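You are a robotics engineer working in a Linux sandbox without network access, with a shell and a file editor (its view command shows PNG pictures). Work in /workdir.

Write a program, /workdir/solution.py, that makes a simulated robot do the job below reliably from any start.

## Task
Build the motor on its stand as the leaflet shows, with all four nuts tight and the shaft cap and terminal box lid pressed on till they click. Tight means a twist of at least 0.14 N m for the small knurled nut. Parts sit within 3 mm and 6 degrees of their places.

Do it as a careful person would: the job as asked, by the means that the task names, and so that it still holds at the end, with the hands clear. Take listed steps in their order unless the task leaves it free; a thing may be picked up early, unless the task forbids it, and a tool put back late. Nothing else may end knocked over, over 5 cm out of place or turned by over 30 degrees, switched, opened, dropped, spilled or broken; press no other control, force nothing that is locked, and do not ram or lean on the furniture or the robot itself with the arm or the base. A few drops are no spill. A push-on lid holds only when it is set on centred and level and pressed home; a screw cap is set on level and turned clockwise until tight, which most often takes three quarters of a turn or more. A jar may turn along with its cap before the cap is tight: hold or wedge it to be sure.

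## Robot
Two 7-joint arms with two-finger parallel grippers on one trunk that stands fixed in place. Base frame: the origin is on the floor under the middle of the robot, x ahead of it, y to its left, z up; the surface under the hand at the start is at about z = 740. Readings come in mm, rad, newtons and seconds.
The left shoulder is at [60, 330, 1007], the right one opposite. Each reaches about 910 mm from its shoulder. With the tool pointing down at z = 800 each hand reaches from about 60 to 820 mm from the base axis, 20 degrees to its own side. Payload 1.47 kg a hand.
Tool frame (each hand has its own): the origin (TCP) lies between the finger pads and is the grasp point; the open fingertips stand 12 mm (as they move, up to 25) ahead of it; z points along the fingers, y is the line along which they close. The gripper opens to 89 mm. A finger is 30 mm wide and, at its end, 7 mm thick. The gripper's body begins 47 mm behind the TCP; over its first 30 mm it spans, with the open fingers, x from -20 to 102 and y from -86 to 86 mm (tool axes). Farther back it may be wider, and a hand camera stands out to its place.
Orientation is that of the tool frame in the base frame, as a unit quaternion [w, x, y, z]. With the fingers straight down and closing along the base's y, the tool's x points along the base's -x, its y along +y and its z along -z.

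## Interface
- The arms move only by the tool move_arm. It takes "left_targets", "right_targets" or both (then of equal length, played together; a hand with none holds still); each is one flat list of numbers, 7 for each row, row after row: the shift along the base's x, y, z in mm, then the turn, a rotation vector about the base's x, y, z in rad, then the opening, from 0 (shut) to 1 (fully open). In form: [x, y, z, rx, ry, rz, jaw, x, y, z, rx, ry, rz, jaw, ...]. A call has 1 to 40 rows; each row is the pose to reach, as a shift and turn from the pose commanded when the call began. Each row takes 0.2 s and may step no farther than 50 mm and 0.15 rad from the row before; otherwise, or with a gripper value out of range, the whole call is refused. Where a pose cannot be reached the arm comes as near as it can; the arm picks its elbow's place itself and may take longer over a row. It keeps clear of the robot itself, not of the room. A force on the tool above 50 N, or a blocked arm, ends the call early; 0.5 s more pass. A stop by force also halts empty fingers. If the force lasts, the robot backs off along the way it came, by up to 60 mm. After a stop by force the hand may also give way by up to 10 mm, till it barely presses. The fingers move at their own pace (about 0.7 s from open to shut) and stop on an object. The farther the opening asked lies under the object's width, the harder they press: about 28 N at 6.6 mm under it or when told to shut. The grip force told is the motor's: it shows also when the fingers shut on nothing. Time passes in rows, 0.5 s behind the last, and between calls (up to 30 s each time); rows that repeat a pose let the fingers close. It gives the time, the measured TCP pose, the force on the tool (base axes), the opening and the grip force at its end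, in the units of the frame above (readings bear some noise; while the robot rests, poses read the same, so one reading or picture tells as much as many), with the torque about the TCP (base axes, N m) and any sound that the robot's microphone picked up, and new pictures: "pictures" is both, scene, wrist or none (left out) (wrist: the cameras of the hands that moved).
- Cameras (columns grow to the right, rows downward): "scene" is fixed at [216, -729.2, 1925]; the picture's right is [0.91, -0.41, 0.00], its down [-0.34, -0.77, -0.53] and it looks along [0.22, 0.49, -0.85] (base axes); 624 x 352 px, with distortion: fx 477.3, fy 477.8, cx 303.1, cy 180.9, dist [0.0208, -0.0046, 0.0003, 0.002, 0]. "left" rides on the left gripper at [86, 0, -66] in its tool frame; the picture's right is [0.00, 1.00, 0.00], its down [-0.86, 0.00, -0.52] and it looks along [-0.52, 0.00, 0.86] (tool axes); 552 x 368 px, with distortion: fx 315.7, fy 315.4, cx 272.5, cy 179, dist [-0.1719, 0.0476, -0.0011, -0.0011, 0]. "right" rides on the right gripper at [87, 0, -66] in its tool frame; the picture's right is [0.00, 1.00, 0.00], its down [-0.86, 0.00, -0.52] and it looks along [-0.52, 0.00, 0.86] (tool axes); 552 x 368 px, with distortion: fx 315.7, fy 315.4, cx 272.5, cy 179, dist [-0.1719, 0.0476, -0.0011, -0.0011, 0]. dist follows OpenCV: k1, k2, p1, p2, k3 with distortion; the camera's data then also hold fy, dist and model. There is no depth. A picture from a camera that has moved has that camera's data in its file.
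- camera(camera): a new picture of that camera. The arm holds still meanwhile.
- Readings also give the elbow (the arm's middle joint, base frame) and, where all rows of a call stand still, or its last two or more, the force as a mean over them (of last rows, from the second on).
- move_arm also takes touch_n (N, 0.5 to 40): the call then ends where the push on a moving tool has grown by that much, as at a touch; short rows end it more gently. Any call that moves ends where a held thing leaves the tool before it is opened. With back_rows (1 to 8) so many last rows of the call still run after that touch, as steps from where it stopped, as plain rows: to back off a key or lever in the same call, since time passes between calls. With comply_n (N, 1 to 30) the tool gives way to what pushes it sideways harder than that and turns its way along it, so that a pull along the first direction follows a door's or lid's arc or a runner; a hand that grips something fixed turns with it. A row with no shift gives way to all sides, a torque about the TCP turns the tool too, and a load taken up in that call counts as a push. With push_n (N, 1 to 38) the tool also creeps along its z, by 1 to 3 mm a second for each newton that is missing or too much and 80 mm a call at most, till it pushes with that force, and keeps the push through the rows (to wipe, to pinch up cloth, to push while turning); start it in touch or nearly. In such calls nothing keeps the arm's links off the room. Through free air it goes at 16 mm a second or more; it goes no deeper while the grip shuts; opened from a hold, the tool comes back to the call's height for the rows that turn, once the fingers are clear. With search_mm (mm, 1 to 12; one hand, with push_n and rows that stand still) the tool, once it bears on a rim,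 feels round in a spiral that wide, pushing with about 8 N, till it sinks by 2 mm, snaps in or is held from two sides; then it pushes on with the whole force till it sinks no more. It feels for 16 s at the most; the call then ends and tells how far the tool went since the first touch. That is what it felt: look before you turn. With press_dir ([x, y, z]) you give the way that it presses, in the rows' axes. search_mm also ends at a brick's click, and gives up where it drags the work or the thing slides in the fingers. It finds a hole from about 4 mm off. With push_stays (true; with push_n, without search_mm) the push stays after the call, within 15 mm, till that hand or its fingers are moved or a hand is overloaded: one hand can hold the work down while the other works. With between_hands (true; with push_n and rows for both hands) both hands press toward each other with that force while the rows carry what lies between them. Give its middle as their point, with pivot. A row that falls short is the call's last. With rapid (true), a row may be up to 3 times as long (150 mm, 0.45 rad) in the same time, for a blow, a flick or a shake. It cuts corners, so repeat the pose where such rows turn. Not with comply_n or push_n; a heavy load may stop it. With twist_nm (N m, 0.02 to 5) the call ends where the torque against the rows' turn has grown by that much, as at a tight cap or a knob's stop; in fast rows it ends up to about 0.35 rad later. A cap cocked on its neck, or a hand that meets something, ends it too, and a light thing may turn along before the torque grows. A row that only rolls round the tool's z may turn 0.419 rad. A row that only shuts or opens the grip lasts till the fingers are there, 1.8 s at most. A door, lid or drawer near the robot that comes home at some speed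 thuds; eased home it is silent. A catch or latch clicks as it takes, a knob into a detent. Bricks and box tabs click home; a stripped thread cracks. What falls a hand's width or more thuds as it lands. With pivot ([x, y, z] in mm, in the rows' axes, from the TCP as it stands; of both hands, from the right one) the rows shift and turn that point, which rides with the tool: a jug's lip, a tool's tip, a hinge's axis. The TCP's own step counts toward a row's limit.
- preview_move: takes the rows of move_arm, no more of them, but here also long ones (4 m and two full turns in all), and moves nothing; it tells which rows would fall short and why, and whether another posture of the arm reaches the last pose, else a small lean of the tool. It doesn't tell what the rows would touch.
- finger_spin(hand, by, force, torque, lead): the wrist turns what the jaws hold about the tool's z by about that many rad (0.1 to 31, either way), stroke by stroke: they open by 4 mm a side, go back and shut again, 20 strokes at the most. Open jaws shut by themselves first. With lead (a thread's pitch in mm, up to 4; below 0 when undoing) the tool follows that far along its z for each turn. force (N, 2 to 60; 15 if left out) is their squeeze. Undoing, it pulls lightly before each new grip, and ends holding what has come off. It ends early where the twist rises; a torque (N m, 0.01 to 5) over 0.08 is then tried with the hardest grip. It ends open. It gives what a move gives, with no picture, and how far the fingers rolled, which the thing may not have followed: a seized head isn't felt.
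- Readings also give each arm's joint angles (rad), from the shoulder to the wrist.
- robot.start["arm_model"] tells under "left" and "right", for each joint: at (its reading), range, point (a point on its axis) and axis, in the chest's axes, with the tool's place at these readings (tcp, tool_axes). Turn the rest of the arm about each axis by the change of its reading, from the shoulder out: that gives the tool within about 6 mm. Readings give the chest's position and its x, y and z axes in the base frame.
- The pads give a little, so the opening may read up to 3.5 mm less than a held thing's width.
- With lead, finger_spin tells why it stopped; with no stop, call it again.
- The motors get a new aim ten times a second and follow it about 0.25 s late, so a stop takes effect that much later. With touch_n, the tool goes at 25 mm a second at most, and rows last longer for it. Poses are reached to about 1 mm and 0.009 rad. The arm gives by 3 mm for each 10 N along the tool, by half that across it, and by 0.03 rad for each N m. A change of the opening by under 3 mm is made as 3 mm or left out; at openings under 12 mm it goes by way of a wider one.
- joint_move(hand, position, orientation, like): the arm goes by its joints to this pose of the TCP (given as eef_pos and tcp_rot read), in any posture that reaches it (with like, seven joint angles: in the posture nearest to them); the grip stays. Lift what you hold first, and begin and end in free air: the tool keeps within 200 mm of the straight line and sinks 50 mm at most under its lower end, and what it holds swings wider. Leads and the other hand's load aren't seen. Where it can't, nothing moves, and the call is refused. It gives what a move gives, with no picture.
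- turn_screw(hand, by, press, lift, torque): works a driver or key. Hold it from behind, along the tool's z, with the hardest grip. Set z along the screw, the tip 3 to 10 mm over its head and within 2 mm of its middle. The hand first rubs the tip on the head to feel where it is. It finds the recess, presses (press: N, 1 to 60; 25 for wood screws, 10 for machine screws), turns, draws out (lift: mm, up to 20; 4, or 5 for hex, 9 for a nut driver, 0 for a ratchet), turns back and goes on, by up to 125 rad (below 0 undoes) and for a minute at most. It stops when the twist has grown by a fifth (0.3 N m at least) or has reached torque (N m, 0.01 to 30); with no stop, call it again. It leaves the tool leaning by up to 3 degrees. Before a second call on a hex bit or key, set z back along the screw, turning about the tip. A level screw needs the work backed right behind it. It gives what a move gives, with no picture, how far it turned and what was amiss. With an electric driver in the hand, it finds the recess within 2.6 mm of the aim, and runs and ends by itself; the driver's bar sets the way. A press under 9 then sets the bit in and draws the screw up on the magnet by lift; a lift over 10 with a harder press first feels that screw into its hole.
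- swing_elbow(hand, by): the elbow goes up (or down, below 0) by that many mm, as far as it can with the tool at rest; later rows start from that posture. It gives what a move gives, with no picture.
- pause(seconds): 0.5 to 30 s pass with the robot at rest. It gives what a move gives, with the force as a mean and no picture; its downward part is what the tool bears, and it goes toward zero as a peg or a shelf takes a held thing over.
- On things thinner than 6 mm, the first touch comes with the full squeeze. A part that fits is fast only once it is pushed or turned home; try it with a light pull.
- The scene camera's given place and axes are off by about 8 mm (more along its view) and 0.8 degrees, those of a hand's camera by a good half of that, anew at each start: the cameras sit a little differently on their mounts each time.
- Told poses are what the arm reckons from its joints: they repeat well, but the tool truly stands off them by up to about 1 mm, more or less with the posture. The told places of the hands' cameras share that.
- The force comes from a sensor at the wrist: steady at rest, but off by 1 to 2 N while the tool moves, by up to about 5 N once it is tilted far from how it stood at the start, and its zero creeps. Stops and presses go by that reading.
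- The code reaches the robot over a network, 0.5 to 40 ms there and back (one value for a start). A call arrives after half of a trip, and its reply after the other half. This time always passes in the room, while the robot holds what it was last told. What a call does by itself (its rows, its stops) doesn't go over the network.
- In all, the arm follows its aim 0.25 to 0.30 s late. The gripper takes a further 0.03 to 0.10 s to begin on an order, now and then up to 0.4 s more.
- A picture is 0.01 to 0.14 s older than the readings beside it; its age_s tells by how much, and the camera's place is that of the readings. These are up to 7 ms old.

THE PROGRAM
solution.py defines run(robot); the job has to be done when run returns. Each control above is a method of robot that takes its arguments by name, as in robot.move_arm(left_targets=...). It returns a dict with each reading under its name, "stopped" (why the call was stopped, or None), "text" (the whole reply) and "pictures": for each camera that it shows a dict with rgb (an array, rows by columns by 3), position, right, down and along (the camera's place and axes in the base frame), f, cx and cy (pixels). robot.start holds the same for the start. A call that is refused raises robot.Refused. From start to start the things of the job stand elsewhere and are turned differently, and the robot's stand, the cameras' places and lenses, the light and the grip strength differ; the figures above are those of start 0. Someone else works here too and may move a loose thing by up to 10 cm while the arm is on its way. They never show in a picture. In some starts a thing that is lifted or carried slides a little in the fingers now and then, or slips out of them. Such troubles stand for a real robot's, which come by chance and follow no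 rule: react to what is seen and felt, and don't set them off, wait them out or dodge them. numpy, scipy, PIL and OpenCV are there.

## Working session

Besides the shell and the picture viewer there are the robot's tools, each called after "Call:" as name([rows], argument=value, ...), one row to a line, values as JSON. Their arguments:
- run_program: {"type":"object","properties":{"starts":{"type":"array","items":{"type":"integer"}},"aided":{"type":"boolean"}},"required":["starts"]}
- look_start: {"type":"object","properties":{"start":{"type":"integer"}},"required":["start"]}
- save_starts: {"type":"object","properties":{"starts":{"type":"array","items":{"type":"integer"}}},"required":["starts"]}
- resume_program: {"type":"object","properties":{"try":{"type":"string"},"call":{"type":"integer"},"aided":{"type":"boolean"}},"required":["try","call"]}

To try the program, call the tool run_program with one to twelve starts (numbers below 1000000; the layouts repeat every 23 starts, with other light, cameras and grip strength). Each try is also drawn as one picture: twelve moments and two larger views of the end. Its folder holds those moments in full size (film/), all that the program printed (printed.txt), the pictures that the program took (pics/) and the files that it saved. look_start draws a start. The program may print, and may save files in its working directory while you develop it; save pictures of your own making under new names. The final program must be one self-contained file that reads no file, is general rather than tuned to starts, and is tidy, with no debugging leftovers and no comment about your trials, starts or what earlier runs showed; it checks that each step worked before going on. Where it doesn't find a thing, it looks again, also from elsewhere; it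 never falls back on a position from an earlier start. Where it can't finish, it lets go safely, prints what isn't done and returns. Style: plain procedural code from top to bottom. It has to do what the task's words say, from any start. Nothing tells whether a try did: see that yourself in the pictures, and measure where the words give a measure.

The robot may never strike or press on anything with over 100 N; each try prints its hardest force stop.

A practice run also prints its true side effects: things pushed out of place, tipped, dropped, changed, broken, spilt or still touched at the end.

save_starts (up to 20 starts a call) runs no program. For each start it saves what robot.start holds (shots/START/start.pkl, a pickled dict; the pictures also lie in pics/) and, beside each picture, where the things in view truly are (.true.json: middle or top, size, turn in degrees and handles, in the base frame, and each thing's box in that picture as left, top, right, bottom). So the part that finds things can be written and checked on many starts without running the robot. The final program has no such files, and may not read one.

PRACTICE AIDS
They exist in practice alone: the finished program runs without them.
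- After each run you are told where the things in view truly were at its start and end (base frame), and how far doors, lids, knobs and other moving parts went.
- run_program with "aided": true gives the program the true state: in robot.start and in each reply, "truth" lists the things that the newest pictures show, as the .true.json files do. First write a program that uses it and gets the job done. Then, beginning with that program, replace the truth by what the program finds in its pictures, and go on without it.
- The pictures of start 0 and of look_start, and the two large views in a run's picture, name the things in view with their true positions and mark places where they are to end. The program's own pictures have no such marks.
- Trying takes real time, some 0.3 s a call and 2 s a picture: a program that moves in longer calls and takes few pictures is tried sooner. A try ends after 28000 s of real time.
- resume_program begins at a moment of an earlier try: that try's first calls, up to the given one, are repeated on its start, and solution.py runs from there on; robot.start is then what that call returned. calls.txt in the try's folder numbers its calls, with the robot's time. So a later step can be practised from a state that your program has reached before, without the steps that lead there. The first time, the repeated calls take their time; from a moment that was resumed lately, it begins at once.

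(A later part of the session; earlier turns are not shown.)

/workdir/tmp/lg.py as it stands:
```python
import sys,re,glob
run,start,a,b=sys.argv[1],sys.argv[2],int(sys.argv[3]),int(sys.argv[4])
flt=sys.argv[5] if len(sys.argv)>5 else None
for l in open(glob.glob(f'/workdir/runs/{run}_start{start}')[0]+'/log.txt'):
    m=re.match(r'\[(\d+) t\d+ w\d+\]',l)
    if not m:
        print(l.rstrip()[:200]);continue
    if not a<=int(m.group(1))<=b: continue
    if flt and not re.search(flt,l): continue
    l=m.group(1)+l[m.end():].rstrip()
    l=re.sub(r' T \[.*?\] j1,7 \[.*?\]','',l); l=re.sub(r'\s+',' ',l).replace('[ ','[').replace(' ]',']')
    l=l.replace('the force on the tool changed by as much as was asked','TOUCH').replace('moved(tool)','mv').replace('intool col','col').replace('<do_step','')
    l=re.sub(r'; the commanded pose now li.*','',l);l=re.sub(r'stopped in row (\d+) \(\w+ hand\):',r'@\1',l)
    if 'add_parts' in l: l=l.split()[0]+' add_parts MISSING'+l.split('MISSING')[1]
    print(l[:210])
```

```bash
cd /workdir; python3 tmp/lg.py 033 1015 30 70 | grep -v "look_at" | cut -c1-190 | head -50; grep -n "STEP\|TROUBLE" runs/033_start1015/log.txt | cut -c1-120 | head -24
```

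```text
31 ** calibrate left [715.8 106.5 740.] 5.4 q 0.73 [-0.7 3.3 -12.6]
37 add_parts MISSING []
38 L travel<slide_stand 17 p [714.8 105.4 865.] tip 101.8 yaw 95/0 gap 46.0 0N F [-0.2 -0.1 0.]
39 fit follow_stand<slide_stand stand q 0.69 n 1364 mv [-0.3 0.1 0.] z -0.0 lean 0.0 yaw 5.3 at [715.7 106.8] TRUE-est [-1.8 -1.] z 0 tilt 0 yaw 5.0
39 fit follow_stand<slide_stand stand q 0.69 n 1364 mv [-0.3 0.1 0.] z -0.0 lean 0.0 yaw 5.3 at [715.7 106.8] TRUE-est [-1.8 -1.] z 0 tilt 0 yaw 5.0
40 L settle<slide_stand 3 p [715.8 105.2 838.2] tip 75.0 yaw 95/0 gap 46.0 0N F [-0.2 0. 0.1]
41 L slide_stand<draw_stand_near 1 p [716.8 104.9 821.3] tip 58.1 yaw 95/0 gap 46.0 0N F [-2.1 0.5 5.5]
42 L slide_stand<draw_stand_near 2 p [717.2 103.9 824.8] tip 59.9 yaw 95/0 gap 26.0 2N F [-1.9 -0.2 9.5]
43 L slide_stand<draw_stand_near 10 p [687.8 117.9 825.] tip 60.1 yaw 95/-0 gap 26.0 0N F [7.5 -13.1 5.6]
44 L slide_stand<draw_stand_near 2 p [689.5 118.8 826.2] tip 63.1 yaw 95/-0 gap 46.8 0N F [2.8 -0.2 1.1]
45 L rise<slide_stand 5 p [684.8 130.4 867.4] tip 104.3 yaw 95/0 gap 46.4 0N F [-0.2 -0.1 -0.1]
46 fit follow_stand<draw_stand_near stand q 0.08 n 1454 mv [-0.1 0.1 0.] z -0.0 lean 0.0 yaw 5.2 at [686.1 120.9] TRUE-est [27.8 -15.1] z 0 tilt 0 yaw 5.0
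46 fit follow_stand<draw_stand_near stand q 0.09 n 1442 mv [-0.8 0.1 0.] z -0.0 lean 0.0 yaw 3.9 at [689.1 125.5] TRUE-est [24.8 -19.7] z 0 tilt 0 yaw 5.0
48 fit follow_stand<find_stand_again stand q 0.76 n 1750 mv [-0.4 -0.2 -0.] z -0.0 lean 0.0 yaw 5.3 at [715.4 106.3] TRUE-est [-1.5 -0.5] z 0 tilt 0 yaw 5.0
48 fit follow_stand<find_stand_again stand q 0.76 n 1750 mv [-0.4 -0.2 -0.] z -0.0 lean 0.0 yaw 5.3 at [715.4 106.3] TRUE-est [-1.5 -0.5] z 0 tilt 0 yaw 5.0
48 ** find_stand_again [715.4 106.3 740.]
49 L travel<slide_stand 17 p [714.9 105.4 865.7] tip 102.5 yaw 95/0 gap 45.6 0N F [0. 0.2 0.2]
50 fit follow_stand<slide_stand stand q 0.72 n 1361 mv [-0.5 -0. 0.] z -0.0 lean 0.0 yaw 5.3 at [715.4 106.9] TRUE-est [-1.5 -1.] z 0 tilt 0 yaw 5.0
50 fit follow_stand<slide_stand stand q 0.73 n 1361 mv [0.5 0.1 -0.] z -0.0 lean 0.0 yaw 5.3 at [715.4 106.9] TRUE-est [-1.5 -1.] z 0 tilt 0 yaw 5.0
51 L settle<slide_stand 3 p [715.7 104.7 838.] tip 74.8 yaw 95/0 gap 45.6 0N F [-0.3 -0.1 0.3]
52 L slide_stand<draw_stand_near 1 p [717.3 104.5 821.4] tip 58.2 yaw 95/0 gap 46.0 0N F [-2. 0.9 5.9]
53 L slide_stand<draw_stand_near 2 p [717. 103.4 825.] tip 60.1 yaw 95/0 gap 25.2 1N F [-2.4 -0.3 9.4]
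54 L slide_stand<draw_stand_near 10 p [688.3 118.4 825.] tip 60.1 yaw 95/-1 gap 26.0 0N F [7.7 -12.3 5.8]
55 L slide_stand<draw_stand_near 2 p [690.1 118.8 826.1] tip 63.0 yaw 95/-1 gap 46.4 0N F [2.6 -0.1 1.5]
56 L rise<slide_stand 5 p [684.9 130.1 867.4] tip 104.2 yaw 95/0 gap 46.0 0N F [-0.2 0. 0.2]
57 fit follow_stand<draw_stand_near stand q 0.09 n 1447 mv [-0.1 0.1 0.] z -0.0 lean 0.0 yaw 5.5 at [686.6 121.9] TRUE-est [26.3 -16.1] z 0 tilt 0 yaw 5.0
57 fit follow_stand<draw_stand_near stand q 0.08 n 1455 mv [0.5 0. -0.] z -0.0 lean 0.0 yaw 5.1 at [689.7 120.3] TRUE-est [23.2 -14.5] z 0 tilt 0 yaw 5.0
59 fit follow_stand<find_stand_again stand q 0.73 n 1750 mv [0.1 0.1 0.] z -0.0 lean 0.0 yaw 5.3 at [714.9 107.] TRUE-est [-2. -1.2] z 0 tilt 0 yaw 5.0
59 fit follow_stand<find_stand_again stand q 0.73 n 1750 mv [0.1 0.1 0.] z -0.0 lean 0.0 yaw 5.3 at [714.9 107.] TRUE-est [-2. -1.2] z 0 tilt 0 yaw 5.0
59 ** find_stand_again [714.9 107. 740.]
60 L travel<slide_stand 17 p [713.6 106.5 865.7] tip 102.5 yaw 95/0 gap 46.0 0N F [-0.3 0.1 -0.4]
61 fit follow_stand<slide_stand stand q 0.64 n 1372 mv [-0.1 0.4 0.] z -0.0 lean 0.0 yaw 5.4 at [714.5 107.1] TRUE-est [-1.6 -1.2] z 0 tilt 0 yaw 5.0
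61 fit follow_stand<slide_stand stand q 0.64 n 1372 mv [-0.1 0.4 0.] z -0.0 lean 0.0 yaw 5.4 at [714.5 107.1] TRUE-est [-1.6 -1.2] z 0 tilt 0 yaw 5.0
62 L settle<slide_stand 3 p [714.8 105.1 837.7] tip 74.5 yaw 95/0 gap 46.0 0N F [0. -0.2 0.3]
63 L slide_stand<draw_stand_near 1 p [715.6 105.4 821.1] tip 57.9 yaw 95/0 gap 46.0 0N F [-2.3 0.8 5.6]
64 L slide_stand<draw_stand_near 2 p [715. 105.3 820.4] tip 56.5 yaw 95/0 gap 40.0 22N F [-2.1 1. 5.]
65 L slide_stand<draw_stand_near 10 p [697.5 118.9 824.9] tip 60.0 yaw 95/-1 gap 24.8 0N F [1.3 -0.4 0.4] @8 the held thing left the tool; the commanded pose is now the measured one
66 L slide_stand<draw_stand_near 2 p [698.2 117. 823.7] tip 60.5 yaw 95/-1 gap 45.6 0N F [4.8 -2.7 -2.3]
67 L rise<slide_stand 5 p [697.5 119. 875.2] tip 112.0 yaw 95/-1 gap 45.6 0N F [-0.2 -0.3 0.2]
68 fit follow_stand<draw_stand_near stand q 0.10 n 1434 mv [-0. -0.1 -0.] z -0.0 lean 0.0 yaw 5.8 at [697.1 120.7] TRUE-est [7.8 -10.9] z 0 tilt 0 yaw 6.0
68 fit follow_stand<draw_stand_near stand q 0.15 n 1457 mv [0.1 -0.1 0.] z -0.0 lean 0.0 yaw 2.4 at [699.1 116.5] TRUE-est [5.8 -6.6] z 0 tilt 0 yaw 6.0
70 fit follow_stand<find_stand_again stand q 0.75 n 1759 mv [-0. -0.2 -0.] z -0.0 lean 0.0 yaw 5.8 at [707.1 111.] TRUE-est [-2.2 -1.2] z 0 tilt 0 yaw 6.0
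70 fit follow_stand<find_stand_again stand q 0.75 n 1759 mv [-0. -0.2 -0.] z -0.0 lean 0.0 yaw 5.8 at [707.1 111.] TRUE-est [-2.2 -1.2] z 0 tilt 0 yaw 6.0
70 ** find_stand_again [707.1 111. 740.]
70 === STEP 0 washer
70 ** plan_grasp washer [467.4 285.7 758.] -> left 16 0 True
71:[70 t145 w331] === STEP 0 washer
107:[90 t174 w367] === STEP 1 bearing
144:[111 t200 w399] === STEP 2 stator
174:[126 t224 w427] === STEP 3 rotor
205:[142 t252 w459] === STEP 4 spacer
240:[162 t282 w501] === STEP 5 bearing
270:[177 t308 w532] === STEP 6 shield
303:[195 t336 w573] === STEP 7 nut
353:[229 t471 w881] === STEP 8 nut
407:[268 t708 w1598] !! follow_up TROUBLE the left hand didn't get to where it was sent
418:[273 t712 w1604] !! follow_up TROUBLE the left hand didn't get to where it was sent
429:[278 t716 w1611] !! follow_up TROUBLE the left hand didn't get to where it was sent
440:[283 t721 w1618] !! follow_up TROUBLE the left hand didn't get to where it was sent
451:[288 t725 w1625] !! follow_up TROUBLE the left hand didn't get to where it was sent
460:[291 t727 w1628] !! follow_up TROUBLE the left hand didn't get to where it was sent
469:[294 t730 w1632] !! follow_up TROUBLE the left hand didn't get to where it was sent
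491:[304 t762 w1711] === STEP 9 nut
527:[330 t822 w1806] !! set_in TROUBLE the left hand didn't get to where it was sent
548:[343 t844 w1836] !! set_in TROUBLE the left hand didn't get to where it was sent
571:[358 t868 w1867] !! set_in TROUBLE the left hand didn't get to where it was sent
598:[377 t895 w1902] !! set_in TROUBLE the left hand didn't get to where it was sent
620:[391 t918 w1927] !! set_in TROUBLE the left hand didn't get to where it was sent
641:[404 t939 w1951] !! set_in TROUBLE the left hand didn't get to where it was sent
666:[421 t965 w1983] !! set_in TROUBLE the left hand didn't get to where it was sent
```

```bash
cd /workdir; grep -c "find_stand_again \[" runs/0[23]*_start*/log.txt | grep -v ":0"; grep -h "slide_stand<draw_stand_near [12] p" runs/0[23]*_start*/log.txt | sed 's/T \[.*//' | cut -c1-140 | head -60; python3 tmp/lg.py 033 1015 229 275 | grep -v "follow_stand" | cut -c1-200 | head -60
```

```text
runs/021_start72/log.txt:1
runs/022_start72/log.txt:1
runs/022_start95/log.txt:2
runs/031_start302/log.txt:2
runs/032_start316/log.txt:1
runs/033_start1015/log.txt:3
[41 t101 w271] L slide_stand<draw_stand_near 1 p [698.3 109.9 818.9] tip 55.7 yaw 90/0 gap 46.0 0N F [-1.9  0.9  4.4] 
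[42 t102 w273] L slide_stand<draw_stand_near 2 p [697.9 109.5 817.7] tip 53.8 yaw 90/0 gap 40.0 28N F [-2.   0.6  4.3] 
[44 t106 w281] L slide_stand<draw_stand_near 2 p [676.4 116.4 818.6] tip 55.3 yaw 90/-0 gap 45.5 0N F [ 2.3 -0.7 -0.2] 
[41 t102 w245] L slide_stand<draw_stand_near 1 p [714.5 105.7 818.9] tip 55.7 yaw 95/0 gap 46.0 0N F [-1.1  0.3  5.4] 
[42 t103 w247] L slide_stand<draw_stand_near 2 p [713.7 105.7 818. ] tip 54.1 yaw 95/0 gap 40.0 28N F [-3.6  0.6  5.7] 
[44 t107 w255] L slide_stand<draw_stand_near 2 p [691.5 126.3 818.9] tip 55.6 yaw 95/-1 gap 44.9 0N F [ 3.4 -1.1 -0.7] 
[53 t121 w285] L slide_stand<draw_stand_near 1 p [689.7 118.8 819.3] tip 56.2 yaw 6/0 gap 46.4 0N F [-0.2 -0.1  0.6] 
[60 t127 w297] L slide_stand<draw_stand_near 1 p [690.2 118.9 819.1] tip 56.0 yaw 6/0 gap 46.4 0N F [-1.6  0.3  5.8] 
[61 t128 w299] L slide_stand<draw_stand_near 2 p [690.8 118.9 817.6] tip 53.7 yaw 6/0 gap 40.0 28N F [-0.1  0.3  4.5] 
[63 t131 w304] L slide_stand<draw_stand_near 2 p [684.7 120.3 817.8] tip 54.5 yaw 6/1 gap 45.1 0N F [ 0.4 -0.2 -0.3] 
[41 t102 w267] L slide_stand<draw_stand_near 1 p [699.  111.  819.8] tip 56.7 yaw 90/0 gap 46.4 0N F [-1.5  1.1  6.3] 
[42 t103 w269] L slide_stand<draw_stand_near 2 p [698.2 110.7 818. ] tip 54.1 yaw 90/0 gap 40.0 27N F [-1.2  0.3  5.5] 
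[44 t107 w276] L slide_stand<draw_stand_near 2 p [679.  125.4 818. ] tip 54.7 yaw 90/-1 gap 45.2 0N F [ 0.6 -0.3 -0.2] 
[41 t97 w225] L slide_stand<draw_stand_near 1 p [714.3 106.5 819.1] tip 55.8 yaw 95/0 gap 45.5 0N F [-2.   0.4  3.9] 
[42 t98 w227] L slide_stand<draw_stand_near 2 p [714.  105.6 817.6] tip 53.7 yaw 95/0 gap 39.9 28N F [-1.2  0.3  2.1] 
[44 t103 w235] L slide_stand<draw_stand_near 2 p [687.  124.3 824.2] tip 61.2 yaw 95/-1 gap 47.2 0N F [ 1.1 -1.4  2.2] 
[52 t116 w264] L slide_stand<draw_stand_near 1 p [698.7 114.6 819.3] tip 56.1 yaw 6/0 gap 45.8 0N F [-2.2  0.2  5.1] 
[53 t117 w266] L slide_stand<draw_stand_near 2 p [698.5 114.4 817.9] tip 54.0 yaw 6/0 gap 39.9 27N F [ 0.4 -0.6  3.7] 
[55 t120 w273] L slide_stand<draw_stand_near 2 p [686.8 115.7 818.3] tip 55.0 yaw 5/1 gap 44.8 0N F [ 2.1 -2.9 -1.2] 
[65 t134 w298] L slide_stand<draw_stand_near 1 p [693.5 118.1 819.2] tip 56.0 yaw 5/0 gap 45.8 0N F [-2.   0.7  4.9] 
[66 t135 w300] L slide_stand<draw_stand_near 2 p [694.1 118.7 817.9] tip 54.0 yaw 5/0 gap 39.9 28N F [-0.4  0.8  4. ] 
[68 t138 w305] L slide_stand<draw_stand_near 2 p [687.4 119.5 818.5] tip 55.2 yaw 5/1 gap 45.1 0N F [ 0.6 -0.4 -0.6] 
[41 t95 w111] L slide_stand<draw_stand_near 1 p [714.7 104.9 818.9] tip 55.7 yaw 95/0 gap 45.6 0N F [-2.   0.9  5.5] 
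[42 t96 w112] L slide_stand<draw_stand_near 2 p [713.6 104.3 818.1] tip 54.2 yaw 95/0 gap 40.0 20N F [-4.1  0.9  5. ] 
[44 t100 w117] L slide_stand<draw_stand_near 2 p [690.6 121.  824.2] tip 61.2 yaw 95/-1 gap 47.5 0N F [ 1.  -0.7  2.5] 
[53 t113 w134] L slide_stand<draw_stand_near 1 p [700.2 111.1 819.2] tip 56.1 yaw 6/0 gap 46.8 0N F [-3.3  0.8  6.2] 
[54 t114 w135] L slide_stand<draw_stand_near 2 p [700.7 110.9 818.8] tip 54.9 yaw 6/0 gap 40.0 20N F [-1.6 -0.1  5.5] 
[56 t119 w140] L slide_stand<draw_stand_near 2 p [686.3 118.4 822.6] tip 59.4 yaw 5/1 gap 46.0 0N F [ 1.7 -1.9 -1.6] 
[64 t130 w156] L slide_stand<draw_stand_near 1 p [694.1 117.5 819.5] tip 56.4 yaw 5/0 gap 46.4 0N F [-0.3  0.2  0.9] 
[41 t102 w248] L slide_stand<draw_stand_near 1 p [699.1 110.4 818.8] tip 55.6 yaw 90/0 gap 45.6 0N F [-2.3  1.5  4.7] 
[42 t103 w250] L slide_stand<draw_stand_near 2 p [697.7 109.6 817.5] tip 53.6 yaw 90/0 gap 40.0 28N F [-3.9  1.2  4.5] 
[44 t108 w257] L slide_stand<draw_stand_near 2 p [672.4 109.5 817.2] tip 53.9 yaw 90/1 gap 45.1 0N F [0.3 0.7 0.2] 
[41 t94 w248] L slide_stand<draw_stand_near 1 p [716.8 104.9 821.3] tip 58.1 yaw 95/0 gap 46.0 0N F [-2.1  0.5  5.5] 
[42 t96 w250] L slide_stand<draw_stand_near 2 p [717.2 103.9 824.8] tip 59.9 yaw 95/0 gap 26.0 2N F [-1.9 -0.2  9.5] 
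[44 t100 w264] L slide_stand<draw_stand_near 2 p [689.5 118.8 826.2] tip 63.1 yaw 95/-0 gap 46.8 0N F [ 2.8 -0.2  1.1] 
[52 t114 w291] L slide_stand<draw_stand_near 1 p [717.3 104.5 821.4] tip 58.2 yaw 95/0 gap 46.0 0N F [-2.   0.9  5.9] 
[53 t116 w293] L slide_stand<draw_stand_near 2 p [717.  103.4 825. ] tip 60.1 yaw 95/0 gap 25.2 1N F [-2.4 -0.3  9.4] 
[55 t120 w299] L slide_stand<draw_stand_near 2 p [690.1 118.8 826.1] tip 63.0 yaw 95/-1 gap 46.4 0N F [ 2.6 -0.1  1.5] 
[63 t134 w317] L slide_stand<draw_stand_near 1 p [715.6 105.4 821.1] tip 57.9 yaw 95/0 gap 46.0 0N F [-2.3  0.8  5.6] 
[64 t136 w319] L slide_stand<draw_stand_near 2 p [715.  105.3 820.4] tip 56.5 yaw 95/0 gap 40.0 22N F [-2.1  1.   5. ] 
[66 t139 w323] L slide_stand<draw_stand_near 2 p [698.2 117.  823.7] tip 60.5 yaw 95/-1 gap 45.6 0N F [ 4.8 -2.7 -2.3] 
[41 t94 w191] L slide_stand<draw_stand_near 1 p [699.  108.9 819.6] tip 56.4 yaw 90/0 gap 46.0 0N F [-1.6  0.2  3.9] 
[42 t96 w193] L slide_stand<draw_stand_near 2 p [697.9 108.7 819. ] tip 55.1 yaw 90/0 gap 39.9 28N F [-2.8  0.6  4.9] 
[44 t100 w201] L slide_stand<draw_stand_near 2 p [679.8 123.2 819.6] tip 56.4 yaw 90/-1 gap 45.6 0N F [ 2.4 -1.3  0.4] 
229 fit find_in_place<follow_up nut q 0.91 n 102 mv [-0.1 -0.2 -0.1] z 107.5 lean 0.0 yaw 5.8 at [735.4 146.6] TRUE-est [-1.4 -1.6] z 108 tilt 0 yaw -107.0
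229 fit find_in_place<follow_up nut q 0.89 n 102 mv [0. -0.1 1.] z 108.5 lean 1.2 yaw 5.8 at [735.5 146.4] TRUE-est [-1.7 -1.3] z 108 tilt 0 yaw -107.0
229 ** find_in_place nut 107.5 True fast True
229 ** follow_up
229 === STEP 8 nut
229 ** plan_grasp nut [453.5 133.5 740.] -> left 135 0 True
230 L travel<approach 13 p [453.9 132.8 814.7] tip 54.0 yaw 135/0 gap 60.4 0N F [-0.4 0.2 0.4]
231 identify nut q 0.90 col 1.00 mv [1.3 -0.8 -0.] z 0.0 lean 0.0 yaw 0.0 at [455. 133.1] TRUE-est [-3. -0.1] z 0 tilt 0 yaw -129.0
231 ** approach
232 L grasp<bring 1 p [453.8 132.5 813.9] tip 49.3 yaw 135/0 gap 30.4 0N F [-0.8 0.2 0.3]
233 L settle<grasp 2 p [456.1 131.8 798.5] tip 33.9 yaw 135/0 gap 30.4 0N F [-0.4 0. 0.4]
234 L grasp<bring 1 p [456.3 131.8 778.5] tip 13.9 yaw 135/0 gap 30.4 0N F [-0.3 0.3 0.5]
235 L close_on<grasp 2 p [456.2 131.9 778.3] tip 13.3 yaw 135/0 gap 20.8 22N F [-0.4 0.2 0.4]
236 L rise<grasp 3 p [455.8 131.9 803.8] tip 38.8 yaw 135/0 gap 20.8 22N F [-0.5 0.1 -0.3]
236 ** grasp
237 L travel<line_up 31 p [663. 28.8 900.9] tip 135.9 yaw 305/0 gap 20.8 22N F [-0.6 0.2 0.]
238 L travel<line_up 4 p [679. 75.3 907.9] tip 142.9 yaw 310/0 gap 20.8 22N F [-0.6 0.2 -0.1]
239 fit measure_hold<line_up nut q 0.74 n 70 mv [-0.4 -0.1 -0.] z 129.7 lean 0.2 yaw 174.8 at [680.1 74.6] TRUE-est [-1.1 -1.6] z 129 tilt 1 yaw 46.0
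239 fit measure_hold<line_up nut q 0.73 n 70 mv [-0. -0.1 0.1] z 130.1 lean 0.1 yaw 174.8 at [679.8 74.9] TRUE-est [-0.8 -1.9] z 129 tilt 1 yaw 46.0
239 ** measure_hold held [-0.7 -0.1 36.5] level 0.1
240 L settle<line_up 2 p [678. 76.7 900.4] tip 135.4 yaw 310/0 gap 20.8 22N F [-0.6 0.2 -0.1]
241 L settle<line_up 2 p [678.6 77.6 901.5] tip 136.5 yaw 310/0 gap 20.8 22N F [-0.3 0.1 0.]
242 L settle<line_up 2 p [677.5 78.1 901.4] tip 136.4 yaw 310/0 gap 20.8 22N F [-0.4 0.1 -0.1]
243 L settle<line_up 2 p [677.4 77.2 901.1] tip 136.1 yaw 310/0 gap 20.8 22N F [-0.2 0.2 -0.1]
244 L lower<feel_in 6 p [676.9 77.3 893.] tip 128.0 yaw 310/0 gap 20.8 22N F [-0.3 0.2 0.5] @4 TOUCH
244 ** lower nut foot 114.8
245 L roll<start_thread 13 p [677.7 75.7 892.] tip 127.0 yaw 14/0 gap 20.0 22N F [-0.2 0. 3.8]
246 L start_thread<set_in 8 p [677.7 75.7 892.] tip 127.0 yaw 14/0 gap 20.0 22N F [2.6 -0.9 0.4] @8 TOUCH
246 ** start_thread True foot 113.8
247 L roll<screw_down 14 p [677.3 77. 892.] tip 127.3 yaw 310/0 gap 29.2 0N F [-0.6 0.2 0.4]
248 L settle<screw_down 2 p [677.7 77.1 890.1] tip 125.4 yaw 310/0 gap 29.2 0N F [-0.4 0.3 0.3]
249 L roll<screw_down 14 p [678.2 75.9 889.7] tip 124.7 yaw 14/0 gap 20.0 6N F [2.2 -2.6 0.3]
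250 L roll<screw_down 14 p [678.1 76.8 889.4] tip 124.7 yaw 310/0 gap 28.8 0N F [-0.2 0.5 0.6]
251 L roll<screw_down 14 p [676.6 75.7 888.4] tip 123.4 yaw 14/0 gap 20.0 20N F [-1.3 -2.5 0.4]
252 L roll<screw_down 14 p [677.6 76.7 889.9] tip 125.2 yaw 310/0 gap 29.2 0N F [-0.7 -0.2 0.]
253 L roll<screw_down 14 p [678.2 76. 889.8] tip 124.8 yaw 14/0 gap 20.0 5N F [1.7 -2.7 0.3]
254 L roll<screw_down 14 p [678. 76.7 890.] tip 125.3 yaw 310/0 gap 28.8 0N F [-0.1 0.4 0.4]
255 L roll<screw_down 14 p [676.7 75.6 889.1] tip 124.1 yaw 14/0 gap 20.0 20N F [-3.6 -1.7 0.4]
256 L roll<screw_down 14 p [677.8 76.8 889.4] tip 124.7 yaw 310/0 gap 29.2 0N F [-0.6 0. 0.3]
257 L roll<screw_down 14 p [678.2 75.8 889.3] tip 124.3 yaw 14/0 gap 20.0 5N F [2.2 -3.5 0.3]
258 L roll<screw_down 14 p [678. 77. 889.7] tip 125.0 yaw 310/0 gap 28.8 0N F [-0.3 0.4 0.5]
259 L roll<screw_down 14 p [676.8 75.6 888.9] tip 123.9 yaw 14/0 gap 20.0 21N F [-2.6 -2. 0.3]
260 L roll<screw_down 14 p [677.8 76.6 889.5] tip 124.8 yaw 310/0 gap 29.6 0N F [-0.1 0. 0.8]
261 L roll<screw_down 14 p [677.6 77.1 889.8] tip 124.8 yaw 115/0 gap 20.0 19N F [-1.1 0. 0.4] @11 the torque grew by the amount asked; the commanded pose is now the measured one
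262 L screw_down<set_in finger_spin p [678. 75.9 888.8] tip 124.2 yaw 101/0 gap 31.6 0N F [-0.2 0.5 0.7] fingers rolled: 6.004 | strokes: 6
263 L screw_down<set_in finger_spin p [676.3 76.8 888.9] tip 124.3 yaw -46/-0 gap 31.2 0N F [-0.2 0.2 0.9] fingers rolled: 5.079 | strokes: 10
264 L screw_down<set_in finger_spin p [676.3 76.8 888.9] tip 123.9 yaw -46/-0 gap 20.0 22N F [-0.5 0.1 0.8] fingers rolled: 0.035 | strokes: 5 | stopped: the arm has no room for the strokes
265 L open_fingers<set_in 2 p [676.3 76.8 888.8] tip 124.0 yaw -46/-0 gap 28.4 0N F [-0.2 0.4 0.7]
265 ** set_in
266 L travel<find_in_place 2 p [676.3 76.8 888.9] tip 124.1 yaw -46/-0 gap 28.4 0N F [-0.2 0.4 0.7] left hand out of reach, approached as far as the arm can: row 1 (row 1: joint 7 at its end (1 is at 
267 fit find_in_place<follow_up nut q 0.76 n 102 mv [0. -0.1 0.] z 107.5 lean 0.0 yaw 5.7 at [677.1 76.7] TRUE-est [-0.1 -1.7] z 108 tilt 0 yaw 24.0
267 fit find_in_place<follow_up nut q 0.71 n 102 mv [0. -0. 1.8] z 107.7 lean 1.0 yaw 5.7 at [677.2 76.8] TRUE-est [-0. -1.8] z 108 tilt 0 yaw 24.0
267 ** find_in_place nut 107.5 True fast False
268 L travel<follow_up 14 p [676. 77.6 890.3] tip 125.5 yaw -45/0 gap 28.4 0N F [-0.3 0.3 0.6] left hand out of reach, approached as far as the arm can: row 1 (row 1: joint 7 at its end (1 is at the s
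268 !! follow_up TROUBLE the left hand didn't get to where it was sent
269 L open_fingers<free_hands 2 p [676. 77.6 890.3] tip 126.1 yaw -45/0 gap 36.4 0N F [-0.3 0.2 0.6]
270 L rise<free_hands 5 p [676. 78.7 895.8] tip 131.6 yaw -45/0 gap 36.4 0N F [-0.2 0.4 0.4] left hand out of reach, approached as far as the arm can: row 1 (row 1: joint 7 at its end (1 is at the sho
270 ** free_hands
271 L travel<find_in_place 2 p [676.2 79.1 902.9] tip 138.7 yaw -45/0 gap 36.4 0N F [-0.2 0.3 0.7] left hand out of reach, approached as far as the arm can: row 1 (row 1: joint 7 at its end (1 is at t
272 fit find_in_place<follow_up nut q 0.75 n 102 mv [0.2 -0.2 0.1] z 107.4 lean 0.0 yaw 5.7 at [676.9 76.9] TRUE-est [0.1 -1.9] z 108 tilt 0 yaw 24.0
```

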